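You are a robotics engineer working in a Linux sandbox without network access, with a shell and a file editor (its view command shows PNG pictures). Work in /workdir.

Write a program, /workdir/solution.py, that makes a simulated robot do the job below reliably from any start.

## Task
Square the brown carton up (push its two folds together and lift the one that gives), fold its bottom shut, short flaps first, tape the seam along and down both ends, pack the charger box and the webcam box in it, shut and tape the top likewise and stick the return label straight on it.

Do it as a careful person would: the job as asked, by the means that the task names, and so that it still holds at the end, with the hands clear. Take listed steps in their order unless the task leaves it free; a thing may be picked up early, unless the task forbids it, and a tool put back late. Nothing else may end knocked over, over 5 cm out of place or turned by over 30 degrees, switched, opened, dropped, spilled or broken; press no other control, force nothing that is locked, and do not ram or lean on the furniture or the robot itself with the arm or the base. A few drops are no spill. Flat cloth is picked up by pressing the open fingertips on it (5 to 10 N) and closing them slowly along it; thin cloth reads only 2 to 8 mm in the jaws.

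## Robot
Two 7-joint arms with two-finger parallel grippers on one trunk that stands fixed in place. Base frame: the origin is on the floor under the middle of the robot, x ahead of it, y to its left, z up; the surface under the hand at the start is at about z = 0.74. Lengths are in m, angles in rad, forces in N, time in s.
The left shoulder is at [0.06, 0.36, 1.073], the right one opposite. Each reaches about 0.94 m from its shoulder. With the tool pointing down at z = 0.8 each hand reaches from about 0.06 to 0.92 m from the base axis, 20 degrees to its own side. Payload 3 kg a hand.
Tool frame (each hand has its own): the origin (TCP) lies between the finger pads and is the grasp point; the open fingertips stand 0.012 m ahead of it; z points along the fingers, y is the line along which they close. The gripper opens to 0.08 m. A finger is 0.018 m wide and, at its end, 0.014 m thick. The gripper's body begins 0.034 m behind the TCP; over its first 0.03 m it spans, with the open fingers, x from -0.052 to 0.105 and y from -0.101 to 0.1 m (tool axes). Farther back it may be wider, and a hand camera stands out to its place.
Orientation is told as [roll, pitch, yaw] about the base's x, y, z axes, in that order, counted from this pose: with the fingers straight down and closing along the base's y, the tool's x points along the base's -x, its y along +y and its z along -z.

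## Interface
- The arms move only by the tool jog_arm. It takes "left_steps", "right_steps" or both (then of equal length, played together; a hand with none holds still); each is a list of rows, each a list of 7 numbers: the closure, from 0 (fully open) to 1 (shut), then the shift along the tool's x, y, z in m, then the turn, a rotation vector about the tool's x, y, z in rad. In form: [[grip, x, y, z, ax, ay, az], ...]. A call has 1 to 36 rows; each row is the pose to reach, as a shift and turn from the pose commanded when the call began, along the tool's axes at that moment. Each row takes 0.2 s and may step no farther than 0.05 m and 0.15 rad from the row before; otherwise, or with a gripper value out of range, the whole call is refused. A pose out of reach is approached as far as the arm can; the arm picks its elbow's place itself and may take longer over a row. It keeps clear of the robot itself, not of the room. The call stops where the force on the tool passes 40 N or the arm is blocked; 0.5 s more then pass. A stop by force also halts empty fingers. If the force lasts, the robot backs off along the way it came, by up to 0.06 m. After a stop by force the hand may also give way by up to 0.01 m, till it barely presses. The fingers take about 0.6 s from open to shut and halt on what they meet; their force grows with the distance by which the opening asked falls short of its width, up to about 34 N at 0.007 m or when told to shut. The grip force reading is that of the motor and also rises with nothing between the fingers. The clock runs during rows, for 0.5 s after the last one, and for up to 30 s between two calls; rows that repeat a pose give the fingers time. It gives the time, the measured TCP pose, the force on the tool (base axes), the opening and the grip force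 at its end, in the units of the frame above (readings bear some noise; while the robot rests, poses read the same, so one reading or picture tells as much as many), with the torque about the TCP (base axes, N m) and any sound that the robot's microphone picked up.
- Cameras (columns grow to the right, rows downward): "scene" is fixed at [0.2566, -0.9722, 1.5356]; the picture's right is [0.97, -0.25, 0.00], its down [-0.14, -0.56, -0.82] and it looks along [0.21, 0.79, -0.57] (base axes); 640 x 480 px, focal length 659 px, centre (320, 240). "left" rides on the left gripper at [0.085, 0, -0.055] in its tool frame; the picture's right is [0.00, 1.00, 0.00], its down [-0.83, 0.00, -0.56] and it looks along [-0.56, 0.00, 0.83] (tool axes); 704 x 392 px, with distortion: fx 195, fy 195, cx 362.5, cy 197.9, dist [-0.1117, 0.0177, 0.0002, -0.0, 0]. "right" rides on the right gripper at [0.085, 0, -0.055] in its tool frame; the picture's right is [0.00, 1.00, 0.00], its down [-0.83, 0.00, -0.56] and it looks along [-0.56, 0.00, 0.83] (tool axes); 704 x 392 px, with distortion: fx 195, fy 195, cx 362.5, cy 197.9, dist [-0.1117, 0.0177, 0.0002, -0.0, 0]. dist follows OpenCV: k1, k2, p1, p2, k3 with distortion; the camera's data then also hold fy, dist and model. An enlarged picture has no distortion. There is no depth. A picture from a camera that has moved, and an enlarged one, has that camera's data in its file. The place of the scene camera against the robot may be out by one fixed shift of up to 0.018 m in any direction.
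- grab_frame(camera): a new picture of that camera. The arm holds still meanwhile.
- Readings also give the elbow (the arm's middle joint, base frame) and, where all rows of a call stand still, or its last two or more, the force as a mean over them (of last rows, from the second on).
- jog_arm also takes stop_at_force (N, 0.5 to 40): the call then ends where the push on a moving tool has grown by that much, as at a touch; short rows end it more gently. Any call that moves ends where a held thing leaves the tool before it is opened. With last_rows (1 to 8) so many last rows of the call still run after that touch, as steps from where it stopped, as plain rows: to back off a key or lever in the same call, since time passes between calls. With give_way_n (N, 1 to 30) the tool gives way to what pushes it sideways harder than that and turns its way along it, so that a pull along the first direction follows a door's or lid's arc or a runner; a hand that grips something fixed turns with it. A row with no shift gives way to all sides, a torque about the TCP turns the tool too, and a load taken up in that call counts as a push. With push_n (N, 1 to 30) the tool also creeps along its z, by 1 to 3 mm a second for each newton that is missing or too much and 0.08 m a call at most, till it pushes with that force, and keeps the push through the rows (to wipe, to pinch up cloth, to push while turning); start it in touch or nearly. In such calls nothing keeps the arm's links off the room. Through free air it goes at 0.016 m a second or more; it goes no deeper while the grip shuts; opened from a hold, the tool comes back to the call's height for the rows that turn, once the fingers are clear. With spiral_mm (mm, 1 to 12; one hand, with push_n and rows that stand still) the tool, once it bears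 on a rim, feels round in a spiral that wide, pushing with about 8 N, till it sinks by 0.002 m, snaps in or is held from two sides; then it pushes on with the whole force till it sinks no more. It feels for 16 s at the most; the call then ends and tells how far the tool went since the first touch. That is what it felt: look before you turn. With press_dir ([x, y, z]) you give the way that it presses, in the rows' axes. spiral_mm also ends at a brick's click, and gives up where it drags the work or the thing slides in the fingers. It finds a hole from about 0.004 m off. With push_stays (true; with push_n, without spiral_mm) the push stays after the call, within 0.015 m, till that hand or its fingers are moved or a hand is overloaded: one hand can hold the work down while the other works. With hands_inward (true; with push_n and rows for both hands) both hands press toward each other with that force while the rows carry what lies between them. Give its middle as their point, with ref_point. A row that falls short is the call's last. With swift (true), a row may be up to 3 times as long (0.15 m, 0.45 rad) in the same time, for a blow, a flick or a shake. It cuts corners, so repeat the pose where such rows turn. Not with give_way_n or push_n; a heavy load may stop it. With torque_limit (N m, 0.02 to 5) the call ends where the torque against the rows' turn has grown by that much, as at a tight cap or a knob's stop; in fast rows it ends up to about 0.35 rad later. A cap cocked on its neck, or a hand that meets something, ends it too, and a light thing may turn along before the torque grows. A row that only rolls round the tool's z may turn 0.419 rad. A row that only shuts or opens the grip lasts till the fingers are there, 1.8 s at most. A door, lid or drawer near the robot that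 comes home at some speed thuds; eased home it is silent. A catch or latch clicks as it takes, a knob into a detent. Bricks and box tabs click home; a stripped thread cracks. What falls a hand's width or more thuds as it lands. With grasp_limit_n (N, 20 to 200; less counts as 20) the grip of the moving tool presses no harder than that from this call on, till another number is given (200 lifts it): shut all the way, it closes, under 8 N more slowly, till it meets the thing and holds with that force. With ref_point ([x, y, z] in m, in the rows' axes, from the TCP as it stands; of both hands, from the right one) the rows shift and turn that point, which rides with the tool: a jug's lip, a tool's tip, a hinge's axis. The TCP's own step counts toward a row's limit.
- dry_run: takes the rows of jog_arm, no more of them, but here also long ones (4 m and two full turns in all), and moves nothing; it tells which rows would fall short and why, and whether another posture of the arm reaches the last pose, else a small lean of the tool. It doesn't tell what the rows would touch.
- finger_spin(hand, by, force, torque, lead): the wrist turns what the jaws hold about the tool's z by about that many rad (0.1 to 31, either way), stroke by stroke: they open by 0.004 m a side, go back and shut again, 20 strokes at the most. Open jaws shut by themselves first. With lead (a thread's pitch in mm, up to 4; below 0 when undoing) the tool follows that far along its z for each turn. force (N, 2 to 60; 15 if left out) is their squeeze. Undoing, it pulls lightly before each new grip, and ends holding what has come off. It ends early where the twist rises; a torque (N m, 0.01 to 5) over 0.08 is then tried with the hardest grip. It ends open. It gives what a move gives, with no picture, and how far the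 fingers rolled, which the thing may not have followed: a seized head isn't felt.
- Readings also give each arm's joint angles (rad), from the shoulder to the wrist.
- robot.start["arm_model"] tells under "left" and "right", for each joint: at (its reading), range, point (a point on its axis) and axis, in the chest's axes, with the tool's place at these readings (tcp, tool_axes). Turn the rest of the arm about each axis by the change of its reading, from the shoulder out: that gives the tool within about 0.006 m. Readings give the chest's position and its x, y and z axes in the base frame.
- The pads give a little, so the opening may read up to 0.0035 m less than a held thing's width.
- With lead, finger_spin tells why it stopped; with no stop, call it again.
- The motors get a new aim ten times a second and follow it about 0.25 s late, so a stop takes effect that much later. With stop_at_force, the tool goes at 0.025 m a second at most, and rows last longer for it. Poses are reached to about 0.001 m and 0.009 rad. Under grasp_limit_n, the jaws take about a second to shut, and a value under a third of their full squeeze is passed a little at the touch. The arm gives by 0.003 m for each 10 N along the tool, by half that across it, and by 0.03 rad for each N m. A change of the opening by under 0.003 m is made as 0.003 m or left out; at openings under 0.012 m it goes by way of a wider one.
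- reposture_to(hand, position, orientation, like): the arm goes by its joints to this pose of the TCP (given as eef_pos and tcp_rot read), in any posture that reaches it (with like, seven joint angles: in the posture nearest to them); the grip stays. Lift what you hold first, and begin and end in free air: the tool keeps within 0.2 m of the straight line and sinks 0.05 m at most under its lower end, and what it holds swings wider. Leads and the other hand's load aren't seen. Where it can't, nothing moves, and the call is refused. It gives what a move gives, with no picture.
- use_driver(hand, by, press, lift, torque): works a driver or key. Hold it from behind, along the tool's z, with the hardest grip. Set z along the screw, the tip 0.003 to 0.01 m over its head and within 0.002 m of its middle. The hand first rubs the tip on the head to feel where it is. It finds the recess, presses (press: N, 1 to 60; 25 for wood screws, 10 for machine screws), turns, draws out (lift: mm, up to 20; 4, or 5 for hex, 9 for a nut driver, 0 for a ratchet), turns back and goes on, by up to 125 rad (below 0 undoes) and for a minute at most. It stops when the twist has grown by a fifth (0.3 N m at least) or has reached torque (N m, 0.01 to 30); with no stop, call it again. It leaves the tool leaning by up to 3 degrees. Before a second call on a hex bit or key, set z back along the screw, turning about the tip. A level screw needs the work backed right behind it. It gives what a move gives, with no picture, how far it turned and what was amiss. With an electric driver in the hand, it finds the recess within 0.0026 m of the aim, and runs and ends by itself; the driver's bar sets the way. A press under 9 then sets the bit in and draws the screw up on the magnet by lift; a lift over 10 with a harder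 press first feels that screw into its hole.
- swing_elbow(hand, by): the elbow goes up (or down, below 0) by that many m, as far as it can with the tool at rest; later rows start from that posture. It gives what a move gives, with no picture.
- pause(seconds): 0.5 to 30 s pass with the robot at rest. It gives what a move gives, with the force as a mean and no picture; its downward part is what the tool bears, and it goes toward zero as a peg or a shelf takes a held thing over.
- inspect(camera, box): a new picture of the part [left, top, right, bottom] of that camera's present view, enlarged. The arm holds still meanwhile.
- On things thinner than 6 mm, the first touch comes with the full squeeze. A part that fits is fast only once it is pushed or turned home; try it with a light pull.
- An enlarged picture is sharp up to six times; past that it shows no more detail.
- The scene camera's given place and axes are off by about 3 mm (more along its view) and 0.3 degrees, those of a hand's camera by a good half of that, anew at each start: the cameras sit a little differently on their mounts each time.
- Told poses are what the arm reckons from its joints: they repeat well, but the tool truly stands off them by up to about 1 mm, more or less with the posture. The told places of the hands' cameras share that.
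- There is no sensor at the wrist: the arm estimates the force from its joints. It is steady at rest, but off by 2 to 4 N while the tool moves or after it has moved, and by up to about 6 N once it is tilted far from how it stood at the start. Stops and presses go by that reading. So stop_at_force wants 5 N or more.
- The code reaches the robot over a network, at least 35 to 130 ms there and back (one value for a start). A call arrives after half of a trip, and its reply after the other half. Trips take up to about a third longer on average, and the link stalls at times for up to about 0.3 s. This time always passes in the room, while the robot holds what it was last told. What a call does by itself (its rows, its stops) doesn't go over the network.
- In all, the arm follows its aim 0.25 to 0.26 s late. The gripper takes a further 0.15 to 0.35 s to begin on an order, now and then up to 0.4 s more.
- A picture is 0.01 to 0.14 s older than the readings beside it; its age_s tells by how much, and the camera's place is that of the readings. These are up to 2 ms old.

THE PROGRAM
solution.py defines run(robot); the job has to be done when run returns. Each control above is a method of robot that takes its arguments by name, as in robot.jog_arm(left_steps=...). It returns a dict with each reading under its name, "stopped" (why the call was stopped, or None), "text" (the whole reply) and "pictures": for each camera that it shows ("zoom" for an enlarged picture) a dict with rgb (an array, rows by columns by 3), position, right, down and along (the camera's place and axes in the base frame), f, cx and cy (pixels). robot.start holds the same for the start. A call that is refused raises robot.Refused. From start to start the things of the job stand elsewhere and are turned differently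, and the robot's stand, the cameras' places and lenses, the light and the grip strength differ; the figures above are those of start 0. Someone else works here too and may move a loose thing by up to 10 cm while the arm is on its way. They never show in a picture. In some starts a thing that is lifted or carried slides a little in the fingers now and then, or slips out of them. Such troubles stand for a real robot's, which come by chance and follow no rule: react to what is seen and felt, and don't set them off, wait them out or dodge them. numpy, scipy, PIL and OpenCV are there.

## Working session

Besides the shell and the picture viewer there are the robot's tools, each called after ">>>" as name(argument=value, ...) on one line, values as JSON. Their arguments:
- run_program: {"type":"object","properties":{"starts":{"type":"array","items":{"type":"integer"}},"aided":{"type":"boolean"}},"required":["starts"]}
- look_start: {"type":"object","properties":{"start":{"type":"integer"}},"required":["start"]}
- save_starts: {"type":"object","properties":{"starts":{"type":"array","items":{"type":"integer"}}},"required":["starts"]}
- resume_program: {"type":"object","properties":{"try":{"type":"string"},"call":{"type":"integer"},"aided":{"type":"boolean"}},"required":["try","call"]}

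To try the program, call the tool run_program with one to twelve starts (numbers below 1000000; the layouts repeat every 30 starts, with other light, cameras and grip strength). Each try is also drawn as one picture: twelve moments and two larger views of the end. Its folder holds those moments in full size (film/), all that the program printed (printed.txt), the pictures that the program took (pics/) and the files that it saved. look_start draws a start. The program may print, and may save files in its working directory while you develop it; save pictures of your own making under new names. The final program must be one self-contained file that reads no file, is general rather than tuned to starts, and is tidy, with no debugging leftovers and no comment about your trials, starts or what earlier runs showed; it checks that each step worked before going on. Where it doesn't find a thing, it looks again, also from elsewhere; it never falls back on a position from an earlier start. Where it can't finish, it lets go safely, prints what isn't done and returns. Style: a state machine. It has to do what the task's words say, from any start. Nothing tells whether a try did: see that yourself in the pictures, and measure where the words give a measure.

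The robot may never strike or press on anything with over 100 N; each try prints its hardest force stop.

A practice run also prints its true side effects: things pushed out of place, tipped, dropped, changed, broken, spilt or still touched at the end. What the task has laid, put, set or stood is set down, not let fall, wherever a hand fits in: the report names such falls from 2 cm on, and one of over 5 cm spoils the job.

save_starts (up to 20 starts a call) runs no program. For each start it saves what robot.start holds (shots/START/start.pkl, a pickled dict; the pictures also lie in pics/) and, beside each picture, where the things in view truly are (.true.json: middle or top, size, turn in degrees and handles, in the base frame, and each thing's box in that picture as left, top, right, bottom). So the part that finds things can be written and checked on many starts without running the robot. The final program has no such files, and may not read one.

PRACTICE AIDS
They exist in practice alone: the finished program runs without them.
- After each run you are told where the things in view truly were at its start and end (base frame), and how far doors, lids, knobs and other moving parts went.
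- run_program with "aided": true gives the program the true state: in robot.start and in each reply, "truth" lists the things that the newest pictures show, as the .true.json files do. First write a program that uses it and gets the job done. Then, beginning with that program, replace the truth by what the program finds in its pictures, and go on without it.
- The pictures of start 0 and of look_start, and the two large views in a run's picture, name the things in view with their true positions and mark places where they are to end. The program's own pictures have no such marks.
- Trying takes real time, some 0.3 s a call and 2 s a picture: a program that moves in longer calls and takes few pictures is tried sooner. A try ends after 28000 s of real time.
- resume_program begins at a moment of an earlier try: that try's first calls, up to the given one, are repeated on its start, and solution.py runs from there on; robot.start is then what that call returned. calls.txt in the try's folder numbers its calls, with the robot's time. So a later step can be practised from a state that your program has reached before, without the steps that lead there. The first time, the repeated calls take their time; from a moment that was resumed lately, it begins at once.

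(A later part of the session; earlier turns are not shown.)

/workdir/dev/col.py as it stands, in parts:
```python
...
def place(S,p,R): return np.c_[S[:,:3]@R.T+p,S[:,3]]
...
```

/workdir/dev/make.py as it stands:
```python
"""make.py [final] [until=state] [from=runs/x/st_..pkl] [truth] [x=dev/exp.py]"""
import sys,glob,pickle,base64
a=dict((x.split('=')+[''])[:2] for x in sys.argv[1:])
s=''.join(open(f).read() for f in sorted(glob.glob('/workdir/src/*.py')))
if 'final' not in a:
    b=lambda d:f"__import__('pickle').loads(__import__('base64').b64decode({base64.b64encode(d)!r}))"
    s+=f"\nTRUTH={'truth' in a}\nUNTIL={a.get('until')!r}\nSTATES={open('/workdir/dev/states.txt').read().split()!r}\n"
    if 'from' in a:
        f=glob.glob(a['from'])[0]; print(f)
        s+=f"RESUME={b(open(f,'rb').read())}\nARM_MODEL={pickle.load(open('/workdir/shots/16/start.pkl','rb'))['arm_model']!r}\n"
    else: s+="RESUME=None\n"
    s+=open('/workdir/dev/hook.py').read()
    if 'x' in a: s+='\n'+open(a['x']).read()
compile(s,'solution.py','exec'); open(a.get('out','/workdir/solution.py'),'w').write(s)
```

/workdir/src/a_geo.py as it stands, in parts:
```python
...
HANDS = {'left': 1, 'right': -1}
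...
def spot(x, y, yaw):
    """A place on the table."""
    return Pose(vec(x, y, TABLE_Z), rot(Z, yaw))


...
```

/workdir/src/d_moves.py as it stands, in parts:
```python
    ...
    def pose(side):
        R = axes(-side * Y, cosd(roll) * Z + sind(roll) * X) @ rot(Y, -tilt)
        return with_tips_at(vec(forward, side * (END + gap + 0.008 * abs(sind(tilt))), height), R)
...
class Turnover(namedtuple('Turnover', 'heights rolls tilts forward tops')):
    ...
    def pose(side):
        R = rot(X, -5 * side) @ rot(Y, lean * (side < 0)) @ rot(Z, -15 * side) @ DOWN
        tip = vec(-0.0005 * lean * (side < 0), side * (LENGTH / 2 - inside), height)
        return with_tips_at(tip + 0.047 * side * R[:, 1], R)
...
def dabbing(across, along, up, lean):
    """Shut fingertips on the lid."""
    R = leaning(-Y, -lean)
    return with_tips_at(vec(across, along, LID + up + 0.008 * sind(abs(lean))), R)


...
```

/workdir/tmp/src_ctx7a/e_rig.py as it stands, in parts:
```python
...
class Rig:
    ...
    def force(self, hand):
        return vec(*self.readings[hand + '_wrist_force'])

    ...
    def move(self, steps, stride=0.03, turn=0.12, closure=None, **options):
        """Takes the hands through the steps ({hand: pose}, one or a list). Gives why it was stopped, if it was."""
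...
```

>>> run_program(starts=[36,37,38,40,41,44,45,53], aided=true)

```text
start 36: the program ran to its end; ended at 1260 s after 706 calls; force stops 3, the hardest at 40 N; side effects: none; picture: runs/067_start36/film.png
truly, at the start (base frame, m): brown carton middle [0.538, -0.118, 0.742], turned -93.0 degrees; charger box middle [0.36, 0.057, 0.758], turned 71.0 degrees; brown carton inside top [0.493, -0.116, 0.818], turned -93.0 degrees; webcam box middle [0.482, 0.083, 0.76], turned 21.0 degrees; return label middle [0.626, 0.073, 0.815], turned -85.0 degrees; brown carton back wall middle [0.531, -0.268, 0.751], turned to 178.0 degrees (shut 90.0, open 0.0); brown carton right wall middle [0.529, -0.303, 0.744], turned to 2.0 degrees (shut 90.0, open 0.0); carton leaflet middle [0.757, -0.227, 0.882], turned -89.0 degrees; brown carton back top flap middle [0.62, -0.272, 0.751], turned to 0.0 degrees (shut 90.0, open 0.0); brown carton right top flap middle [0.614, -0.307, 0.744], turned to -0.0 degrees (shut 90.0, open 0.0); label feeder middle [0.652, 0.075, 0.777], turned -85.0 degrees; brown carton back bottom flap middle [0.442, -0.264, 0.751], turned to 0.0 degrees (shut 90.0, open 0.0); brown carton right bottom flap middle [0.444, -0.299, 0.744], turned to -0.0 degrees (shut 90.0, open 0.0); red tape gun middle [0.474, -0.53, 0.769], turned 1.0 degrees; brown carton left bottom flap middle [0.454, -0.079, 0.748], turned to 0.0 degrees (shut 90.0, open 0.0); brown carton left wall middle [0.539, -0.083, 0.748], turned to 2.0 degrees (shut 90.0, open 0.0)
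truly, at the end (base frame, m): brown carton middle [0.453, -0.212, 0.792], turned -100.0 degrees; return label middle [0.41, -0.208, 0.845], turned 171.0 degrees; brown carton right top flap middle [0.362, -0.274, 0.838], turned to 92.4 degrees (shut 90.0, open 0.0); brown carton right wall middle [0.357, -0.312, 0.792], turned to 87.5 degrees (shut 90.0, open 0.0); red tape gun middle [0.474, -0.528, 0.769], turned 3.0 degrees; brown carton front top flap middle [0.415, -0.205, 0.843], turned to 90.3 degrees (shut 90.0, open 0.0); brown carton back top flap middle [0.338, -0.199, 0.843], turned to 89.9 degrees (shut 90.0, open 0.0)
truly, parts that move: brown carton back wall turns from 90 (shut) to 0 (open) degrees: 178 at the start, 45.1 to 178 on the way, 92.5 at the end; brown carton right wall turns from 90 (shut) to 0 (open) degrees: 2 at the start, 2 to 134.9 on the way, 87.5 at the end; brown carton back top flap turns from 90 (shut) to 0 (open) degrees: 0 at the start, -87.6 to 90.3 on the way, 89.9 at the end; brown carton right top flap turns from 90 (shut) to 0 (open) degrees: -0 at the start, -0 to 152.5 on the way, 92.4 at the end; brown carton back bottom flap turns from 90 (shut) to 0 (open) degrees: 0 at the start, -2.2 to 90.4 on the way, 90 at the end; brown carton right bottom flap turns from 90 (shut) to 0 (open) degrees: -0 at the start, -0.1 to 156.7 on the way, 92.1 at the end; brown carton left bottom flap turns from 90 (shut) to 0 (open) degrees: 0 at the start, 0 to 147.8 on the way, 89.7 at the end; brown carton left wall turns from 90 (shut) to 0 (open) degrees: 2 at the start, 2 to 134.9 on the way, 87.5 at the end
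382 check_box charger box moved [-241. -103.] 0.78
411 not seen webcam box 0.43
621 STOP stopped in row 5 (right hand): the force on the tool passed its limit 
stick_label: a move was stopped: stopped in row 5 (right hand): the force on the tool passed its limit at 40 N (the readings are from after the stop); the commanded pose is now the measured one
@ 621 643 STOP stopped in row 13 (right hand): the force on the tool passed its limit
stick_label: a move was stopped: stopped in row 13 (right hand): the force on the tool passed its limit at 40 N (the readings are from after the stop); the commanded pose is now the measured one
@ 643 662 STOP stopped in row 21 (right hand): the force on the tool passed its limit
stick_label: a move was stopped: stopped in row 21 (right hand): the force on the tool passed its limit at 40 N (the readings are from after the stop); the commanded pose is now the measured one
@ 662 Done.
end 703 check_label 1031s

start 37: the program ran to its end; ended at 1099 s after 662 calls; force stops 0; side effects: none; picture: runs/067_start37/film.png
truly, at the start (base frame, m): brown carton middle [0.487, -0.026, 0.742], turned -85.0 degrees; charger box middle [0.439, 0.179, 0.758], turned -161.0 degrees; brown carton inside top [0.443, -0.03, 0.818], turned -85.0 degrees; webcam box middle [0.62, 0.21, 0.76], turned -49.0 degrees; return label middle [0.761, 0.224, 0.815], turned -83.0 degrees; brown carton back top flap middle [0.589, -0.167, 0.751], turned to 0.0 degrees (shut 90.0, open 0.0); brown carton right top flap middle [0.589, -0.202, 0.744], turned to -0.0 degrees (shut 90.0, open 0.0); brown carton back wall middle [0.501, -0.175, 0.751], turned to 178.0 degrees (shut 90.0, open 0.0); brown carton right wall middle [0.504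, -0.21, 0.744], turned to 2.0 degrees (shut 90.0, open 0.0); red tape gun middle [0.542, -0.355, 0.769], turned -8.0 degrees; brown carton back bottom flap middle [0.413, -0.183, 0.751], turned to 0.0 degrees (shut 90.0, open 0.0); brown carton right bottom flap middle [0.42, -0.218, 0.744], turned to -0.0 degrees (shut 90.0, open 0.0); carton leaflet middle [0.808, -0.081, 0.882], turned -91.0 degrees; brown carton front top flap middle [0.575, -0.017, 0.742], turned to 0.0 degrees (shut 90.0, open 0.0); brown carton left top flap middle [0.568, 0.017, 0.748], turned to 0.0 degrees (shut 90.0, open 0.0); brown carton left wall middle [0.484, 0.009, 0.748], turned to 2.0 degrees (shut 90.0, open 0.0)
truly, at the end (base frame, m): brown carton middle [0.512, -0.144, 0.792], turned -107.0 degrees; return label middle [0.463, -0.133, 0.845], turned 162.0 degrees; brown carton right top flap middle [0.414, -0.194, 0.838], turned to 91.1 degrees (shut 90.0, open 0.0); brown carton right wall middle [0.404, -0.23, 0.792], turned to 87.5 degrees (shut 90.0, open 0.0)
truly, parts that move: brown carton back top flap turns from 90 (shut) to 0 (open) degrees: 0 at the start, -88.6 to 90.3 on the way, 90.1 at the end; brown carton right top flap turns from 90 (shut) to 0 (open) degrees: -0 at the start, -0.2 to 150.3 on the way, 91.1 at the end; brown carton back wall turns from 90 (shut) to 0 (open) degrees: 178 at the start, 45.8 to 178 on the way, 92.5 at the end; brown carton right wall turns from 90 (shut) to 0 (open) degrees: 2 at the start, 2 to 134.2 on the way, 87.5 at the end; brown carton back bottom flap turns from 90 (shut) to 0 (open) degrees: 0 at the start, -1.8 to 90.4 on the way, 90 at the end; brown carton right bottom flap turns from 90 (shut) to 0 (open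) degrees: -0 at the start, -0 to 158.1 on the way, 92.9 at the end; brown carton front top flap turns from 90 (shut) to 0 (open) degrees: 0 at the start, -87.9 to 90.3 on the way, 90.3 at the end; brown carton left top flap turns from 90 (shut) to 0 (open) degrees: 0 at the start, -0.1 to 147.9 on the way, 90 at the end
394 check_box charger box moved [-100. -289.] 0.65
423 not seen webcam box 0.36
Done.
end 662 check_label 978s

start 38: the program ran to its end; ended at 1088 s after 654 calls; force stops 0; side effects: none; picture: runs/067_start38/film.png
truly, at the start (base frame, m): brown carton middle [0.538, -0.112, 0.742], turned -91.0 degrees; charger box middle [0.374, 0.1, 0.758], turned 99.0 degrees; brown carton inside top [0.494, -0.112, 0.818], turned -91.0 degrees; webcam box middle [0.565, 0.115, 0.76], turned -100.0 degrees; return label middle [0.706, 0.113, 0.815], turned -91.0 degrees; label feeder middle [0.732, 0.112, 0.777], turned -91.0 degrees; brown carton back wall middle [0.536, -0.262, 0.751], turned to 178.0 degrees (shut 90.0, open 0.0); brown carton back bottom flap middle [0.447, -0.261, 0.751], turned to 0.0 degrees (shut 90.0, open 0.0); carton leaflet middle [0.759, -0.18, 0.882], turned -90.0 degrees; brown carton right wall middle [0.535, -0.298, 0.744], turned to 2.0 degrees (shut 90.0, open 0.0); brown carton left wall middle [0.539, -0.077, 0.748], turned to 2.0 degrees (shut 90.0, open 0.0); brown carton back top flap middle [0.625, -0.264, 0.751], turned to 0.0 degrees (shut 90.0, open 0.0); brown carton front bottom flap middle [0.45, -0.111, 0.742], turned to 0.0 degrees (shut 90.0, open 0.0); brown carton right bottom flap middle [0.45, -0.296, 0.744], turned to -0.0 degrees (shut 90.0, open 0.0); brown carton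 left bottom flap middle [0.454, -0.076, 0.748], turned to 0.0 degrees (shut 90.0, open 0.0); brown carton front top flap middle [0.627, -0.114, 0.742], turned to 0.0 degrees (shut 90.0, open 0.0)
truly, at the end (base frame, m): brown carton middle [0.488, -0.202, 0.792], turned -109.0 degrees; return label middle [0.44, -0.19, 0.846], turned 161.0 degrees; brown carton right top flap middle [0.389, -0.249, 0.837], turned to 93.5 degrees (shut 90.0, open 0.0); brown carton right wall middle [0.377, -0.285, 0.792], turned to 87.5 degrees (shut 90.0, open 0.0); red tape gun middle [0.509, -0.478, 0.769], turned 6.0 degrees; brown carton front top flap middle [0.452, -0.19, 0.844], turned to 88.5 degrees (shut 90.0, open 0.0); brown carton back top flap middle [0.377, -0.17, 0.843], turned to 89.5 degrees (shut 90.0, open 0.0)
truly, parts that move: brown carton back wall turns from 90 (shut) to 0 (open) degrees: 178 at the start, 45.5 to 178 on the way, 92.5 at the end; brown carton back bottom flap turns from 90 (shut) to 0 (open) degrees: 0 at the start, -1.5 to 90.5 on the way, 90 at the end; brown carton right wall turns from 90 (shut) to 0 (open) degrees: 2 at the start, 2 to 134.5 on the way, 87.5 at the end; brown carton left wall turns from 90 (shut) to 0 (open) degrees: 2 at the start, 2 to 134.5 on the way, 87.5 at the end; brown carton back top flap turns from 90 (shut) to 0 (open) degrees: 0 at the start, -87.2 to 90.3 on the way, 89.5 at the end; brown carton front bottom flap turns from 90 (shut) to 0 (open) degrees: 0 at the start, -1.5 to 90.4 on the way, 90 at the end; brown carton right bottom flap turns from 90 (shut) to 0 (open) degrees: -0 at the start, -0.1 to 158.9 on the way, 93.4 at the end; brown carton left bottom flap turns from 90 (shut) to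 0 (open) degrees: 0 at the start, -0.1 to 145.2 on the way, 89.7 at the end
387 check_box charger box moved [-288.   -3.] 0.8
423 not seen webcam box 0.42
Done.
end 654 check_label 951s

start 40: the program ran to its end; ended at 1089 s after 636 calls; force stops 0; side effects: none; picture: runs/067_start40/film.png
truly, at the start (base frame, m): brown carton middle [0.454, -0.135, 0.742], turned -72.0 degrees; charger box middle [0.441, 0.142, 0.758], turned 81.0 degrees; brown carton inside top [0.411, -0.149, 0.818], turned -72.0 degrees; webcam box middle [0.592, 0.108, 0.76], turned -170.0 degrees; return label middle [0.718, 0.126, 0.815], turned -87.0 degrees; brown carton back wall middle [0.5, -0.278, 0.751], turned to 178.0 degrees (shut 90.0, open 0.0); brown carton back top flap middle [0.585, -0.25, 0.751], turned to 0.0 degrees (shut 90.0, open 0.0); red tape gun middle [0.587, -0.484, 0.769], turned 4.0 degrees; brown carton right bottom flap middle [0.43, -0.338, 0.744], turned to -0.0 degrees (shut 90.0, open 0.0); brown carton back bottom flap middle [0.416, -0.305, 0.751], turned to 0.0 degrees (shut 90.0, open 0.0); label feeder middle [0.744, 0.127, 0.777], turned -87.0 degrees; carton leaflet middle [0.788, -0.181, 0.882], turned -91.0 degrees; brown carton left top flap middle [0.524, -0.076, 0.748], turned to 0.0 degrees (shut 90.0, open 0.0); brown carton front top flap middle [0.538, -0.108, 0.742], turned to 0.0 degrees (shut 90.0, open 0.0); brown carton left wall middle [0.443, -0.102, 0.748], turned to 2.0 degrees (shut 90.0, open 0.0); brown carton front bottom flap middle [0.369, -0.163, 0.742], turned to 0.0 degrees (shut 90.0, open 0.0)
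truly, at the end (base frame, m): brown carton middle [0.53, -0.288, 0.792], turned -109.0 degrees; return label middle [0.486, -0.277, 0.845], turned 161.0 degrees; brown carton right top flap middle [0.432, -0.336, 0.839], turned to 90.9 degrees (shut 90.0, open 0.0); brown carton right wall middle [0.421, -0.372, 0.792], turned to 87.5 degrees (shut 90.0, open 0.0); brown carton back top flap middle [0.419, -0.257, 0.843], turned to 90.0 degrees (shut 90.0, open 0.0); brown carton front top flap middle [0.494, -0.276, 0.843], turned to 90.1 degrees (shut 90.0, open 0.0); brown carton left top flap middle [0.481, -0.197, 0.839], turned to 90.9 degrees (shut 90.0, open 0.0); brown carton back wall middle [0.383, -0.245, 0.792], turned to 92.5 degrees (shut 90.0, open 0.0)
truly, parts that move: brown carton back wall turns from 90 (shut) to 0 (open) degrees: 178 at the start, 45.9 to 178 on the way, 92.5 at the end; brown carton back top flap turns from 90 (shut) to 0 (open) degrees: 0 at the start, -87 to 90.1 on the way, 90 at the end; brown carton right bottom flap turns from 90 (shut) to 0 (open) degrees: -0 at the start, -0 to 157.9 on the way, 92.9 at the end; brown carton back bottom flap turns from 90 (shut) to 0 (open) degrees: 0 at the start, -3 to 90.5 on the way, 90 at the end; brown carton left top flap turns from 90 (shut) to 0 (open) degrees: 0 at the start, -0.2 to 150 on the way, 90.9 at the end; brown carton front top flap turns from 90 (shut) to 0 (open) degrees: 0 at the start, -87.8 to 90.3 on the way, 90.1 at the end; brown carton left wall turns from 90 (shut) to 0 (open) degrees: 2 at the start, 2 to 134.1 on the way, 87.5 at the end; brown carton front bottom flap turns from 90 (shut) to 0 (open) degrees: 0 at the start, -1.4 to 90.3 on the way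, 90 at the end
382 check_box charger box moved [-403.  -92.] 0.73
414 not seen webcam box 0.45
Done.
end 635 check_label 947s

start 41: the program ran to its end; ended at 1126 s after 663 calls; force stops 0; side effects: none; picture: runs/067_start41/film.png
truly, at the start (base frame, m): brown carton middle [0.472, -0.116, 0.742], turned -95.0 degrees; charger box middle [0.351, 0.086, 0.758], turned 42.0 degrees; brown carton inside top [0.428, -0.112, 0.818], turned -95.0 degrees; webcam box middle [0.512, 0.091, 0.76], turned -94.0 degrees; return label middle [0.613, 0.107, 0.815], turned -89.0 degrees; carton leaflet middle [0.705, -0.186, 0.882], turned -89.0 degrees; brown carton back wall middle [0.459, -0.265, 0.751], turned to 178.0 degrees (shut 90.0, open 0.0); brown carton back top flap middle [0.547, -0.273, 0.751], turned to 0.0 degrees (shut 90.0, open 0.0); brown carton right wall middle [0.455, -0.301, 0.744], turned to 2.0 degrees (shut 90.0, open 0.0); brown carton right top flap middle [0.54, -0.308, 0.744], turned to -0.0 degrees (shut 90.0, open 0.0); brown carton back bottom flap middle [0.37, -0.257, 0.751], turned to 0.0 degrees (shut 90.0, open 0.0); brown carton front top flap middle [0.561, -0.124, 0.742], turned to 0.0 degrees (shut 90.0, open 0.0); brown carton left wall middle [0.476, -0.081, 0.748], turned to 2.0 degrees (shut 90.0, open 0.0); brown carton left top flap middle [0.56, -0.089, 0.748], turned to 0.0 degrees (shut 90.0, open 0.0); brown carton right bottom flap middle [0.371, -0.293, 0.744], turned to -0.0 degrees (shut 90.0, open 0.0); brown carton front bottom flap middle [0.384, -0.108, 0.742], turned to 0.0 degrees (shut 90.0, open 0.0)
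truly, at the end (base frame, m): brown carton middle [0.437, -0.218, 0.792], turned -99.0 degrees; return label middle [0.396, -0.217, 0.846], turned 173.0 degrees; brown carton right top flap middle [0.347, -0.281, 0.838], turned to 92.2 degrees (shut 90.0, open 0.0); red tape gun middle [0.443, -0.462, 0.769], turned 4.0 degrees; brown carton right wall middle [0.342, -0.319, 0.792], turned to 87.6 degrees (shut 90.0, open 0.0); brown carton front top flap middle [0.399, -0.212, 0.843], turned to 89.3 degrees (shut 90.0, open 0.0); brown carton back top flap middle [0.322, -0.205, 0.843], turned to 89.8 degrees (shut 90.0, open 0.0)
truly, parts that move: brown carton back wall turns from 90 (shut) to 0 (open) degrees: 178 at the start, 46.2 to 178 on the way, 92.4 at the end; brown carton back top flap turns from 90 (shut) to 0 (open) degrees: 0 at the start, -88.3 to 90.3 on the way, 89.8 at the end; brown carton right wall turns from 90 (shut) to 0 (open) degrees: 2 at the start, 2 to 133.8 on the way, 87.6 at the end; brown carton right top flap turns from 90 (shut) to 0 (open) degrees: -0 at the start, -0.2 to 152.3 on the way, 92.2 at the end; brown carton back bottom flap turns from 90 (shut) to 0 (open) degrees: 0 at the start, -2.5 to 90.5 on the way, 90 at the end; brown carton front top flap turns from 90 (shut) to 0 (open) degrees: 0 at the start, -87.3 to 90.3 on the way, 89.3 at the end; brown carton left wall turns from 90 (shut) to 0 (open) degrees: 2 at the start, 2 to 133.8 on the way, 87.6 at the end; brown carton left top flap turns from 90 (shut) to 0 (open) degrees: 0 at the start, -0.1 to 146.8 on the way, 89.7 at the end
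388 check_box charger box moved [-175. -219.] 0.78
426 not seen webcam box 0.41
Done.
end 660 check_label 975s

start 44: the program ran to its end; ended at 1083 s after 637 calls; force stops 0; side effects: none; picture: runs/067_start44/film.png
truly, at the start (base frame, m): brown carton middle [0.454, -0.07, 0.742], turned -73.0 degrees; charger box middle [0.374, 0.113, 0.758], turned -171.0 degrees; brown carton inside top [0.412, -0.083, 0.818], turned -73.0 degrees; webcam box middle [0.563, 0.158, 0.76], turned 96.0 degrees; return label middle [0.689, 0.165, 0.815], turned -84.0 degrees; brown carton back wall middle [0.499, -0.213, 0.751], turned to 178.0 degrees (shut 90.0, open 0.0); label feeder middle [0.715, 0.167, 0.777], turned -84.0 degrees; brown carton back bottom flap middle [0.414, -0.239, 0.751], turned to 0.0 degrees (shut 90.0, open 0.0); brown carton right bottom flap middle [0.428, -0.272, 0.744], turned to -0.0 degrees (shut 90.0, open 0.0); brown carton back top flap middle [0.584, -0.187, 0.751], turned to 0.0 degrees (shut 90.0, open 0.0); red tape gun middle [0.496, -0.427, 0.769], turned -2.0 degrees; carton leaflet middle [0.759, -0.172, 0.882], turned -89.0 degrees; brown carton front bottom flap middle [0.369, -0.096, 0.742], turned to 0.0 degrees (shut 90.0, open 0.0); brown carton front top flap middle [0.539, -0.044, 0.742], turned to 0.0 degrees (shut 90.0, open 0.0); brown carton left wall middle [0.444, -0.036, 0.748], turned to 2.0 degrees (shut 90.0, open 0.0); brown carton left bottom flap middle [0.363, -0.061, 0.748], turned to 0.0 degrees (shut 90.0, open 0.0)
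truly, at the end (base frame, m): brown carton middle [0.488, -0.224, 0.792], turned -101.0 degrees; return label middle [0.442, -0.217, 0.846], turned 168.0 degrees; brown carton right top flap middle [0.397, -0.285, 0.838], turned to 91.4 degrees (shut 90.0, open 0.0); brown carton right wall middle [0.391, -0.323, 0.792], turned to 87.5 degrees (shut 90.0, open 0.0); brown carton front top flap middle [0.451, -0.217, 0.844], turned to 88.9 degrees (shut 90.0, open 0.0); brown carton back top flap middle [0.374, -0.209, 0.843], turned to 89.6 degrees (shut 90.0, open 0.0); red tape gun middle [0.499, -0.425, 0.769], turned 0.0 degrees
truly, parts that move: brown carton back wall turns from 90 (shut) to 0 (open) degrees: 178 at the start, 45 to 178 on the way, 92.5 at the end; brown carton back bottom flap turns from 90 (shut) to 0 (open) degrees: 0 at the start, -1.6 to 90.4 on the way, 90 at the end; brown carton right bottom flap turns from 90 (shut) to 0 (open) degrees: -0 at the start, -0 to 157 on the way, 92.3 at the end; brown carton back top flap turns from 90 (shut) to 0 (open) degrees: 0 at the start, -88.2 to 90.3 on the way, 89.6 at the end; brown carton front bottom flap turns from 90 (shut) to 0 (open) degrees: 0 at the start, -1.5 to 90.3 on the way, 90 at the end; brown carton front top flap turns from 90 (shut) to 0 (open) degrees: 0 at the start, -88.1 to 90.3 on the way, 88.9 at the end; brown carton left wall turns from 90 (shut) to 0 (open) degrees: 2 at the start, 2 to 135 on the way, 87.5 at the end; brown carton left bottom flap turns from 90 (shut) to 0 (open) degrees: 0 at the start, 0 to 146.9 on the way, 89.7 at the end
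364 check_box charger box moved [  -8. -329.] 0.77
400 not seen webcam box 0.4
Done.
end 630 check_label 960s

start 45: the program ran to its end; ended at 1175 s after 699 calls; force stops 2, the hardest at 40 N; side effects: none; picture: runs/067_start45/film.png
truly, at the start (base frame, m): brown carton middle [0.443, -0.135, 0.742], turned -89.0 degrees; charger box middle [0.368, 0.136, 0.758], turned 49.0 degrees; brown carton inside top [0.398, -0.136, 0.818], turned -89.0 degrees; webcam box middle [0.488, 0.077, 0.76], turned 91.0 degrees; return label middle [0.562, 0.14, 0.815], turned -90.0 degrees; carton leaflet middle [0.705, -0.155, 0.882], turned -92.0 degrees; brown carton back top flap middle [0.534, -0.283, 0.751], turned to 0.0 degrees (shut 90.0, open 0.0); label feeder middle [0.588, 0.14, 0.777], turned -90.0 degrees; brown carton front top flap middle [0.532, -0.134, 0.742], turned to 0.0 degrees (shut 90.0, open 0.0); brown carton back wall middle [0.445, -0.285, 0.751], turned to 178.0 degrees (shut 90.0, open 0.0); brown carton left top flap middle [0.527, -0.098, 0.748], turned to 0.0 degrees (shut 90.0, open 0.0); brown carton right wall middle [0.446, -0.32, 0.744], turned to 2.0 degrees (shut 90.0, open 0.0); red tape gun middle [0.452, -0.468, 0.769], turned -6.0 degrees; brown carton left wall middle [0.442, -0.1, 0.748], turned to 2.0 degrees (shut 90.0, open 0.0); brown carton back bottom flap middle [0.356, -0.286, 0.751], turned to 0.0 degrees (shut 90.0, open 0.0); brown carton right bottom flap middle [0.361, -0.321, 0.744], turned to -0.0 degrees (shut 90.0, open 0.0)
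truly, at the end (base frame, m): brown carton middle [0.453, -0.194, 0.792], turned -98.0 degrees; return label middle [0.409, -0.189, 0.845], turned 171.0 degrees; brown carton right top flap middle [0.365, -0.259, 0.838], turned to 91.4 degrees (shut 90.0, open 0.0); red tape gun middle [0.452, -0.463, 0.769], turned -4.0 degrees; brown carton right wall middle [0.361, -0.297, 0.792], turned to 87.4 degrees (shut 90.0, open 0.0); brown carton front top flap middle [0.416, -0.189, 0.843], turned to 90.3 degrees (shut 90.0, open 0.0); brown carton back top flap middle [0.338, -0.184, 0.843], turned to 90.0 degrees (shut 90.0, open 0.0)
truly, parts that move: brown carton back top flap turns from 90 (shut) to 0 (open) degrees: 0 at the start, -88.5 to 90.3 on the way, 90 at the end; brown carton front top flap turns from 90 (shut) to 0 (open) degrees: 0 at the start, -87.7 to 90.3 on the way, 90.3 at the end; brown carton back wall turns from 90 (shut) to 0 (open) degrees: 178 at the start, 45.3 to 178 on the way, 92.6 at the end; brown carton left top flap turns from 90 (shut) to 0 (open) degrees: 0 at the start, 0 to 148.1 on the way, 90 at the end; brown carton right wall turns from 90 (shut) to 0 (open) degrees: 2 at the start, 2 to 134.7 on the way, 87.4 at the end; brown carton left wall turns from 90 (shut) to 0 (open) degrees: 2 at the start, 2 to 134.7 on the way, 87.4 at the end; brown carton back bottom flap turns from 90 (shut) to 0 (open) degrees: 0 at the start, -1.5 to 90.5 on the way, 90 at the end; brown carton right bottom flap turns from 90 (shut) to 0 (open) degrees: -0 at the start, -0.3 to 158 on the way, 93 at the end
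392 check_box charger box moved [-249. -212.] 0.72
421 not seen webcam box 0.32
632 STOP stopped in row 29 (right hand): the force on the tool passed its limit
stick_label: a move was stopped: stopped in row 29 (right hand): the force on the tool passed its limit at 40 N (the readings are from after the stop); the commanded pose is now the measured one
@ 632 656 STOP stopped in row 9 (right hand): the force on the tool passed its limit 
stick_label: a move was stopped: stopped in row 9 (right hand): the force on the tool passed its limit at 40 N (the readings are from after the stop); the commanded pose is now the measured one
@ 656 Done.
end 696 check_label 1027s

start 53: the program ran to its end; ended at 1164 s after 687 calls; force stops 0; side effects: charger box was let fall 2 cm into its place; picture: runs/067_start53/film.png
truly, at the start (base frame, m): brown carton middle [0.633, -0.055, 0.742], turned -135.0 degrees; charger box middle [0.73, 0.165, 0.758], turned -140.0 degrees; brown carton inside top [0.601, -0.024, 0.818], turned -135.0 degrees; webcam box middle [0.804, 0.096, 0.76], turned 131.0 degrees; return label middle [0.849, -0.008, 0.815], turned -140.0 degrees; carton leaflet middle [0.798, -0.346, 0.882], turned -135.0 degrees; brown carton back top flap middle [0.589, -0.224, 0.751], turned to 0.0 degrees (shut 90.0, open 0.0); brown carton back wall middle [0.526, -0.161, 0.751], turned to 178.0 degrees (shut 90.0, open 0.0); brown carton front top flap middle [0.695, -0.118, 0.742], turned to 0.0 degrees (shut 90.0, open 0.0); brown carton left top flap middle [0.717, -0.091, 0.748], turned to 0.0 degrees (shut 90.0, open 0.0); brown carton left wall middle [0.658, -0.03, 0.748], turned to 2.0 degrees (shut 90.0, open 0.0);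 red tape gun middle [0.409, -0.362, 0.769], turned -39.0 degrees; brown carton back bottom flap middle [0.464, -0.098, 0.751], turned to 0.0 degrees (shut 90.0, open 0.0); brown carton left bottom flap middle [0.598, 0.03, 0.748], turned to 0.0 degrees (shut 90.0, open 0.0); brown carton front bottom flap middle [0.57, 0.008, 0.742], turned to 0.0 degrees (shut 90.0, open 0.0); label feeder middle [0.866, -0.028, 0.777], turned -140.0 degrees
truly, at the end (base frame, m): brown carton middle [0.596, -0.213, 0.792], turned -137.0 degrees; return label middle [0.564, -0.181, 0.845], turned 134.0 degrees; red tape gun middle [0.411, -0.362, 0.769], turned -37.0 degrees; brown carton right top flap middle [0.486, -0.209, 0.837], turned to 92.8 degrees (shut 90.0, open 0.0); brown carton right wall middle [0.46, -0.236, 0.792], turned to 87.5 degrees (shut 90.0, open 0.0)
truly, parts that move: brown carton back top flap turns from 90 (shut) to 0 (open) degrees: 0 at the start, -87.9 to 90.1 on the way, 90 at the end; brown carton back wall turns from 90 (shut) to 0 (open) degrees: 178 at the start, 45 to 178 on the way, 92.5 at the end; brown carton front top flap turns from 90 (shut) to 0 (open) degrees: 0 at the start, -87 to 90.3 on the way, 90.1 at the end; brown carton left top flap turns from 90 (shut) to 0 (open) degrees: 0 at the start, -0.7 to 147.5 on the way, 89.8 at the end; brown carton left wall turns from 90 (shut) to 0 (open) degrees: 2 at the start, 2 to 135 on the way, 87.5 at the end; brown carton back bottom flap turns from 90 (shut) to 0 (open) degrees: 0 at the start, -1.5 to 90.5 on the way, 90 at the end; brown carton left bottom flap turns from 90 (shut) to 0 (open) degrees: 0 at the start, -0.2 to 146.8 on the way, 89.7 at the end; brown carton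 front bottom flap turns from 90 (shut) to 0 (open) degrees: 0 at the start, -1.5 to 90.4 on the way, 90 at the end
408 check_box charger box moved [-355. -131.] 0.83
425 STOP stopped in row 6 (left hand): the held thing left the tool; the comman
take_box: a move was stopped: stopped in row 6 (left hand): the held thing left the tool; the commanded pose is now the measured one
@ 425 440 check_box webcam box moved [35. -5.] 0.85
check_box: the webcam box is not in the carton
@ 440 473 not seen webcam box 0.42
Done.
end 687 check_label 992s
```

```bash
cd /workdir; for s in 36 45 38; do echo == $s; awk '/== stick_label/{f=1} f' runs/067_start$s/log.txt | grep -v "rep \|route\|truth" | cut -c1-110 | head -$([ $s = 36 ] && echo 34 || echo 17); done; grep -h CHECK runs/067_*/log.txt | awk '{printf "%s %s %.2f; ", $3,$4,$NF} /label_on/{print ""}'
```

```text
== 36
[595] == stick_label t=1027.3
  plan 0.031 0.44 other arm
  [606] jog LR FL[-2.4, -0.5, -2.2] FR[-1.2, 1.1, 0.7] w 0.0004 0.08  
  [607] jog LR FL[-2.4, -0.5, -2.2] FR[-1.4, 1.2, 0.6] w 0.0004 0.0  
  [610] spy carton m=1.09 [ 0.375 -0.202] -9.6 ex=[90. 90. 90. 90.] moved [-1. -5.] 0.3
  [611] jog LR FL[-1.8, 0.7, -0.6] FR[-1.0, 1.3, 0.9] w 0.0004 0.0  
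  [612] jog LR FL[-2.1, -0.7, -0.2] FR[0.1, 1.6, -0.1] w 0.0004 0.0  
  [613] jog LR FL[0.2, -3.5, -1.8] FR[-2.1, 2.8, 8.6] w 0.0004 0.0  
  [614] jog L FL[-1.9, -1.1, -0.6] FR[-1.8, 2.6, 8.6] w 0.0125 0.0  
  [615] jog LR FL[-2.2, -1.8, -2.0] FR[-2.2, 2.4, 8.9] w 0.0125 0.0  
  [616] jog LR FL[-2.8, -0.4, -1.4] FR[-1.4, 2.5, 7.8] w 0.0125 0.0  
  [617] jog R FL[-3.1, -0.8, -1.3] FR[0.7, 0.5, -0.7] w 0.0125 0.0  
  [618] jog R FL[-2.2, -0.6, -1.6] FR[-2.4, -0.7, 11.2] w 0.0125 0.0  
  [619] jog R FL[-1.8, -0.9, -1.2] FR[-0.4, 1.0, -0.1] w 0.0125 0.0  
  [620] jog R FL[-1.6, -1.0, -1.1] FR[-0.7, 2.0, -0.6] w 0.0125 0.0402  
  [621] jog R FL[-2.0, -1.4, -1.6] FR[-0.3, 0.2, 1.2] w 0.0125 0.0402  stopped in row 5 (right hand): the forc
[621] TROUBLE <run_path>.Trouble: a move was stopped: stopped in row 5 (right hand): the force on the tool pas
  [622] jog L FL[-2.2, -1.3, -1.6] FR[-0.3, 0.4, 1.2] w 0.0562 0.0402  
  [623] jog LR FL[-1.3, 1.2, -3.4] FR[-0.6, 1.7, -0.7] w 0.0562 0.0402  
[623] == stick_label t=1087.8
  plan 0.031 0.44 other arm
  [628] jog LR FL[-2.9, 0.5, -1.3] FR[0.4, 0.5, 0.5] w 0.0562 0.0402  
  [629] jog LR FL[-2.8, 0.6, -1.2] FR[0.5, 0.4, 0.7] w 0.0 0.0  
  [632] spy carton m=0.83 [ 0.374 -0.203] -10.0 ex=[90. 90. 90. 90.] moved [-0. -2.] -0.4
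  [633] jog LR FL[-2.2, -0.5, 0.3] FR[0.0, 1.1, 0.7] w 0.0 0.0  
  [634] jog LR FL[-2.6, -0.1, -2.4] FR[-1.7, 1.2, 0.6] w 0.0 0.0  
  [635] jog LR FL[-2.7, 0.0, -2.4] FR[-1.5, 1.2, 8.9] w 0.0 0.0  
  [636] jog L FL[-2.8, -0.1, -2.5] FR[-1.4, 1.6, 9.3] w 0.0121 0.0  
  [637] jog LR FL[-1.7, -1.0, -0.9] FR[-2.4, 0.9, 10.3] w 0.0121 0.0  
  [638] jog LR FL[-2.2, -0.2, -2.0] FR[-1.2, 1.2, 9.4] w 0.0121 0.0  
  [639] jog R FL[-2.6, -0.5, -1.7] FR[-1.0, 2.5, -0.1] w 0.0121 0.0  
  [640] jog R FL[-2.0, -0.4, -2.2] FR[-1.5, 0.1, 8.8] w 0.0121 0.0  
  [641] jog R FL[-1.9, -0.1, -2.5] FR[-0.3, 1.4, -1.1] w 0.0121 0.0  
  [642] jog R FL[-1.7, -0.5, -1.5] FR[0.5, 1.1, -1.3] w 0.0121 0.0402  
== 45
[609] == stick_label t=990.9
  plan 0.031 0.44 other arm
  [620] jog LR FL[0.1, -0.5, -1.6] FR[0.1, -0.5, 0.5] w 0.0003 0.0801  
  [621] jog LR FL[0.0, -0.6, -1.5] FR[0.1, -0.5, 0.5] w 0.0003 0.0  
  [624] spy carton m=1.03 [ 0.37  -0.185] -8.8 ex=[90. 90. 90. 90.] moved [3. 1.] 0.7
  [625] jog LR FL[1.1, -1.8, 0.0] FR[-1.2, -0.6, -0.8] w 0.0003 0.0  
  [626] jog LR FL[-1.6, 0.7, 0.0] FR[-0.4, -1.4, 0.1] w 0.0003 0.0  
  [627] jog LR FL[0.6, -0.6, 0.4] FR[-2.5, -1.7, 9.9] w 0.0003 0.0  
  [628] jog L FL[1.7, -1.4, -0.6] FR[-1.8, -0.2, 9.6] w 0.0123 0.0  
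  [629] jog LR FL[0.1, -0.5, 0.0] FR[-2.1, -0.8, 9.7] w 0.0123 0.0  
  [630] jog LR FL[-0.4, -1.3, -1.3] FR[-2.1, 0.2, 10.9] w 0.0123 0.0  
  [631] jog R FL[-0.4, -1.3, 1.4] FR[-1.3, -0.9, -2.0] w 0.0123 0.0  
  [632] jog R FL[1.6, -3.0, -0.9] FR[0.3, -0.8, 1.1] w 0.0123 0.0021  stopped in row 29 (right hand): the forc
[632] TROUBLE <run_path>.Trouble: a move was stopped: stopped in row 29 (right hand): the force on the tool pa
  [633] jog L FL[1.7, -2.9, -0.9] FR[-0.9, -0.4, 0.5] w 0.0556 0.0  
  [634] jog R FL[1.6, -2.9, -0.9] FR[-0.9, -0.4, 0.6] w 0.0556 0.0563  
  [635] jog LR FL[0.3, -2.8, -2.3] FR[0.9, 0.1, -1.7] w 0.0556 0.0563  
== 38
[610] == stick_label t=1004.2
  plan 0.031 0.44 other arm
  [621] jog LR FL[-1.6, 1.5, 1.5] FR[-0.8, -0.7, -0.8] w 0.0002 0.08  
  [622] jog LR FL[-1.6, 1.3, 1.6] FR[-0.8, -0.7, -0.8] w 0.0002 0.0  
  [625] spy carton m=1.06 [ 0.415 -0.176] -19.4 ex=[90. 90. 90. 90.] moved [2. 3.] -0.4
  [626] jog LR FL[-2.4, 0.6, 2.5] FR[-0.1, 0.0, -0.9] w 0.0002 0.0  
  [627] jog LR FL[0.1, 0.4, 8.9] FR[0.1, -1.6, -0.2] w 0.0002 0.0  
  [628] jog LR FL[1.4, -1.3, 7.9] FR[-2.4, 0.7, 11.8] w 0.0002 0.0  
  [629] jog L FL[-1.6, 1.0, 1.5] FR[-1.7, 0.5, 11.8] w 0.0122 0.0  
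  [630] jog LR FL[-1.7, -0.7, 2.2] FR[-1.6, 0.4, 11.6] w 0.0122 0.0  
  [631] jog LR FL[-1.9, 0.6, 1.5] FR[-1.4, 0.4, 11.3] w 0.0122 0.0  
  [632] jog R FL[-1.8, 1.2, 1.6] FR[2.1, 0.5, 0.1] w 0.0122 0.0  
  [633] jog R FL[-1.9, 1.2, 1.7] FR[-4.3, -0.7, 13.1] w 0.0122 0.0  
  [634] jog R FL[-2.0, 1.2, 1.7] FR[0.5, 1.8, -1.2] w 0.0122 0.0  
  [635] jog R FL[-2.1, 1.2, 1.3] FR[-0.1, 2.1, -1.4] w 0.0122 0.0401  
  [636] jog R FL[-0.9, 1.2, 1.2] FR[-3.3, -1.9, 14.5] w 0.0122 0.0403  
  [637] jog R FL[-1.1, 1.1, 1.1] FR[1.3, 0.5, -0.2] w 0.0122 0.0401  
taped True 0.00; share grey 0.24; share teal 0.19; taped True 0.00; share white 0.01; label_on_lid -0.6826217016259761 -0.68; 
taped True 0.00; share grey 0.24; share teal 0.22; taped True 0.00; share white 0.00; label_on_lid 1.519491615352763 1.52; 
taped True 0.00; share grey 0.26; share teal 0.23; taped True 0.00; share white 0.01; label_on_lid 0.5473342950678273 0.55; 
taped True 0.00; share grey 0.25; share teal 0.24; taped True 0.00; share white 0.01; label_on_lid -0.25133202893701423 -0.25; 
taped True 0.00; share grey 0.25; share teal 0.23; taped True 0.00; share white 0.01; label_on_lid 2.3728591251667126 2.37; 
taped True 0.00; share grey 0.24; share teal 0.20; taped True 0.00; share white 0.01; label_on_lid -3.2655678373399297 -3.27; 
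taped True 0.00; share grey 0.25; share teal 0.18; taped True 0.00; share white 0.01; label_on_lid -1.8960107407817475 -1.90; 
taped True 0.00; share grey 0.27; share teal 0.00; share teal 0.20; taped True 0.00; share white 0.01; label_on_lid -0.100742897156465 -0.10; 
```

```bash
cd /workdir; sed -n '617,622p' runs/067_start36/calls.txt | cut -c1-200; cat > dev/x_dab.py <<'E'
def experiment(job):
    rig=job.rig; place=spot(0.375,-0.202,-9.6); rig.aim={h:rig.pose(h) for h in HANDS}; rig.closure={'left':0.85,'right':0.5}
    for stride,depth in ((0.002,-0.003),(0.008,-0.003),(0.004,-0.0015)):
        out=[]
        for a in np.linspace(-0.048,0.048,6):
            P=lambda up:{'right':place@dabbing(0.031,a,up,5)}
            rig.move(P(0.008)); f0=rig.force('right')
            s=rig.move([P(depth)]*2,stride=stride); f=rig.force('right')-f0
            z=rig.pose('right').p[2]-P(0)['right'].p[2]
            s2=rig.move(P(0.008),stride=stride)
            out.append(f"{f[2]:.0f}N/{z*1e3:.1f}{'!'*bool(s)}{'^'*bool(s2)}")
        print(stride,depth,*out)
E
python dev/make.py from=runs/067_start36/st_595_stick_label.pkl x=dev/x_dab.py
```

```text
617 1069.0 s jog_arm
618 1076.8 s jog_arm
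619 1079.7 s jog_arm
620 1081.7 s jog_arm
621 1083.3 s jog_arm
622 1085.2 s jog_arm
runs/067_start36/st_595_stick_label.pkl
```

>>> resume_program(try="runs/067_start36", call=620, aided=true)

```text
start 36: the program ran to its end; ended at 1149 s after 54 calls; force stops 0; side effects: none; picture: runs/068_start36/film.png
truly, at the start (base frame, m): brown carton middle [0.538, -0.118, 0.742], turned -93.0 degrees; charger box middle [0.36, 0.057, 0.758], turned 71.0 degrees; brown carton inside top [0.493, -0.116, 0.818], turned -93.0 degrees; webcam box middle [0.482, 0.083, 0.76], turned 21.0 degrees; return label middle [0.626, 0.073, 0.815], turned -85.0 degrees; brown carton back wall middle [0.531, -0.268, 0.751], turned to 178.0 degrees (shut 90.0, open 0.0); brown carton right wall middle [0.529, -0.303, 0.744], turned to 2.0 degrees (shut 90.0, open 0.0); carton leaflet middle [0.757, -0.227, 0.882], turned -89.0 degrees; brown carton back top flap middle [0.62, -0.272, 0.751], turned to 0.0 degrees (shut 90.0, open 0.0); brown carton right top flap middle [0.614, -0.307, 0.744], turned to -0.0 degrees (shut 90.0, open 0.0); label feeder middle [0.652, 0.075, 0.777], turned -85.0 degrees; brown carton back bottom flap middle [0.442, -0.264, 0.751], turned to 0.0 degrees (shut 90.0, open 0.0); brown carton right bottom flap middle [0.444, -0.299, 0.744], turned to -0.0 degrees (shut 90.0, open 0.0); red tape gun middle [0.474, -0.53, 0.769], turned 1.0 degrees; brown carton left bottom flap middle [0.454, -0.079, 0.748], turned to 0.0 degrees (shut 90.0, open 0.0); brown carton left wall middle [0.539, -0.083, 0.748], turned to 2.0 degrees (shut 90.0, open 0.0)
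truly, at the end (base frame, m): brown carton middle [0.454, -0.209, 0.792], turned -100.0 degrees; charger box middle [0.38, -0.199, 0.761], turned 171.0 degrees; brown carton inside top [0.378, -0.196, 0.748], turned -100.0 degrees; webcam box middle [0.374, -0.199, 0.799], turned 171.0 degrees; return label middle [0.411, -0.205, 0.845], turned 172.0 degrees; brown carton front top flap middle [0.416, -0.203, 0.843], turned to 90.3 degrees (shut 90.0, open 0.0); brown carton left top flap middle [0.392, -0.127, 0.839], turned to 90.0 degrees (shut 90.0, open 0.0); brown carton back top flap middle [0.339, -0.196, 0.843], turned to 90.1 degrees (shut 90.0, open 0.0); brown carton left wall middle [0.397, -0.089, 0.792], turned to 87.5 degrees (shut 90.0, open 0.0); brown carton right top flap middle [0.364, -0.272, 0.838], turned to 92.4 degrees (shut 90.0, open 0.0); brown carton left bottom flap middle [0.392, -0.127, 0.745], turned to 89.7 degrees (shut 90.0, open 0.0); brown carton front bottom flap middle [0.416, -0.203, 0.742], turned to 90.0 degrees (shut 90.0, open 0.0); brown carton back wall middle [0.302, -0.189, 0.792], turned to 92.5 degrees (shut 90.0, open 0.0); brown carton back bottom flap middle [0.339, -0.196, 0.742], turned to 90.0 degrees (shut 90.0, open 0.0); brown carton right wall middle [0.359, -0.309, 0.792], turned to 87.5 degrees (shut 90.0, open 0.0); label feeder middle [0.652, 0.075, 0.777], turned -85.0 degrees
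truly, parts that move: brown carton back wall turns from 90 (shut) to 0 (open) degrees: 178 at the start, 45.1 to 178 on the way, 92.5 at the end; brown carton right wall turns from 90 (shut) to 0 (open) degrees: 2 at the start, 2 to 134.9 on the way, 87.5 at the end; brown carton back top flap turns from 90 (shut) to 0 (open) degrees: 0 at the start, -87.6 to 90.3 on the way, 90.1 at the end; brown carton right top flap turns from 90 (shut) to 0 (open) degrees: -0 at the start, -0 to 152.5 on the way, 92.4 at the end; brown carton back bottom flap turns from 90 (shut) to 0 (open) degrees: 0 at the start, -2.2 to 90.4 on the way, 90 at the end; brown carton right bottom flap turns from 90 (shut) to 0 (open) degrees: -0 at the start, -0.1 to 156.7 on the way, 92 at the end; brown carton left bottom flap turns from 90 (shut) to 0 (open) degrees: 0 at the start, 0 to 147.8 on the way, 89.7 at the end; brown carton left wall turns from 90 (shut) to 0 (open) degrees: 2 at the start, 2 to 134.9 on the way, 87.5 at the end
0.002 -0.003 8N/-0.2 9N/0.2 9N/0.2 10N/0.2 11N/0.2 12N/0.3
0.008 -0.003 10N/-0.2 9N/0.1 8N/0.1 11N/0.3 9N/0.3 12N/0.2
0.004 -0.0015 5N/0.2 7N/0.4 6N/0.4 7N/0.1 8N/0.3 6N/0.4
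end 649 None 44s
```

```bash
cd /workdir; for s in 53 36; do awk '/== free_box/{f=1} /== fold_short/{f=0} f' runs/067_start$s/log.txt | grep -v "rep \|route\|truth\|spy [lt]" | cut -c1-120 | sed 's/FR\[[^]]*\]//' | head -$([ $s = 53 ] && echo 52 || echo 22); done
```

```text
[377] == free_box t=654.4
  place[taking_place] 0.68 (array([0.728, 0.164]), 41) 0.1s
[377] == take_box t=654.4
  plan (0, -1) 0.68 left ('carton', 0)
  [386] jog L FL[-0.3, 0.6, 1.5]  w 0.0 0.0  
  [387] jog L FL[-0.2, 2.0, 1.6]  w 0.0741 0.0  
  [389] spy charger box m=1.08 [0.729 0.166] 39.8 ex=[] moved [3. 0.] -1.2
  [390] jog L FL[0.1, 1.5, 0.7]  w 0.0741 0.0  
  [391] jog L FL[0.3, -0.3, 3.5]  w 0.0741 0.0  
  [392] jog L FL[-0.5, -0.6, 3.7]  w 0.054 0.0  
  [393] jog L FL[0.3, -1.3, -0.7]  w 0.054 0.0  
  [394] jog L FL[0.0, -0.8, -0.1]  w 0.054 0.0  
[394] == stow_box t=679.1
  [395] jog L FL[1.4, 0.8, -2.5]  w 0.054 0.0  
  [396] jog L FL[-2.7, 1.3, -1.7]  w 0.054 0.0  
  [397] jog L FL[-2.1, 0.7, -0.5]  w 0.054 0.0  
  [398] jog L FL[-1.3, 1.1, -2.7]  w 0.0537 0.0  stopped in row 8 (left hand): the force on the tool 
  [399] jog L FL[-1.5, 1.4, -0.6]  w 0.0717 0.0  
  [400] jog L FL[-0.9, -0.6, 1.0]  w 0.0717 0.0  
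[400] == check_box t=692.5
  plan 0 0.98 right joint limit
  [405] jog LR FL[0.6, 0.8, -1.1]  w 0.0717 0.0  
  [408] spy carton m=0.97 [ 0.538 -0.161] -45.9 ex=[-52. -45.   3.  -1.] moved [ 1. -3.] 0.5
  [408] spy charger box m=0.83 [ 0.541 -0.162] -47.5 ex=[] moved [-355. -131.] -87.3
  [408] spy webcam box m=1.01 [0.801 0.095] 136.5 ex=[] moved [10.  6.] 1.1
  [408] CHECK share grey 0.2733081614870752
[408] == free_box t=699.4
  place[taking_place] 0.69 (array([0.801, 0.095]), 137) 0.1s
[408] == take_box t=699.4
  plan (180, -1) 0.69 left ('label', 1)
  [417] jog L FL[-0.9, 2.3, 0.8]  w 0.0717 0.0  
  [418] jog L FL[-0.9, 2.3, 0.9]  w 0.0717 0.0  
  [420] spy webcam box m=0.96 [0.804 0.096] 131.8 ex=[] moved [-1. -3.] -4.7
  [421] jog L FL[0.2, 0.1, 0.9]  w 0.0717 0.0  
  [422] jog L FL[0.6, 0.3, -0.4]  w 0.0717 0.0  
  [423] jog L FL[0.8, 0.0, -0.1]  w 0.0498 0.0  
  [424] jog L FL[1.0, 0.8, -2.8]  w 0.0498 0.0  
  [425] jog L FL[-1.1, 0.5, 0.3]  w 0.0144 0.0  stopped in row 6 (left hand): the held thing left the
[425] TROUBLE <run_path>.Trouble: a move was stopped: stopped in row 6 (left hand): the held thing left the tool; the co
  [426] jog L FL[-1.3, 0.6, 0.7]  w 0.0555 0.0  
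  [427] jog R FL[-1.3, 0.6, 0.7]  w 0.0555 0.0561  
  [428] jog LR FL[-0.7, 1.5, 1.4]  w 0.0555 0.0561  
[428] == check_box t=731.2
  plan 0 0.98 right joint limit
  [437] jog LR FL[-0.1, 1.6, 3.5]  w 0.0555 0.0561  
  [440] spy carton m=0.97 [ 0.539 -0.161] -45.7 ex=[-51. -45.   4.  -1.] moved [-0.  1.] 0.1
  [440] spy webcam box m=0.85 [0.785 0.126] -32.5 ex=[] moved [35. -5.] -164.4
  [440] CHECK share teal 0.0
[440] TROUBLE <run_path>.Trouble: the webcam box is not in the carton
  [441] jog LR FL[0.1, 0.1, 0.6]  w 0.0555 0.0561  
[441] == free_box t=747.7
  place[taking_place] 0.84 (array([0.785, 0.126]), -33) 0.0s
[351] == free_box t=617.1
  place[taking_place] 0.55 (array([0.357, 0.057]), 71) 0.1s
[351] == take_box t=617.1
  plan (0, -1) 0.65 left ('carton', 0)
  [360] jog L FL[-1.6, 0.7, 0.1]  w 0.0 0.0  
  [361] jog L FL[-1.5, 0.6, 0.2]  w 0.0733 0.0  
  [363] spy charger box m=1.12 [0.36  0.059] 70.9 ex=[] moved [ 2. -3.] 0.1
  [364] jog L FL[-0.6, 0.9, 0.9]  w 0.0733 0.0  
  [365] jog L FL[-1.0, 0.5, 0.5]  w 0.0733 0.0  
  [366] jog L FL[-0.8, 0.5, 0.7]  w 0.0538 0.0  
  [367] jog L FL[-0.3, 0.7, -2.5]  w 0.0538 0.0  
  [368] jog L FL[-0.6, 0.5, -4.3]  w 0.0538 0.0  
[368] == stow_box t=645.0
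  [369] jog L FL[-1.1, 2.9, -2.8]  w 0.0538 0.0  
  [370] jog L FL[-0.9, 1.2, -3.9]  w 0.0538 0.0  
  [371] jog L FL[-0.4, 1.4, -2.5]  w 0.0538 0.0  
  [372] jog L FL[-0.3, 0.3, -2.2]  w 0.0538 0.0  
  [373] jog L FL[0.1, 0.6, -0.3]  w 0.0718 0.0  
  [374] jog L FL[-0.6, 0.1, -1.0]  w 0.0718 0.0  
[374] == check_box t=658.9
  plan 0 0.98 right joint limit
  [379] jog LR FL[-1.3, 0.5, -0.8]  w 0.0718 0.0  
```

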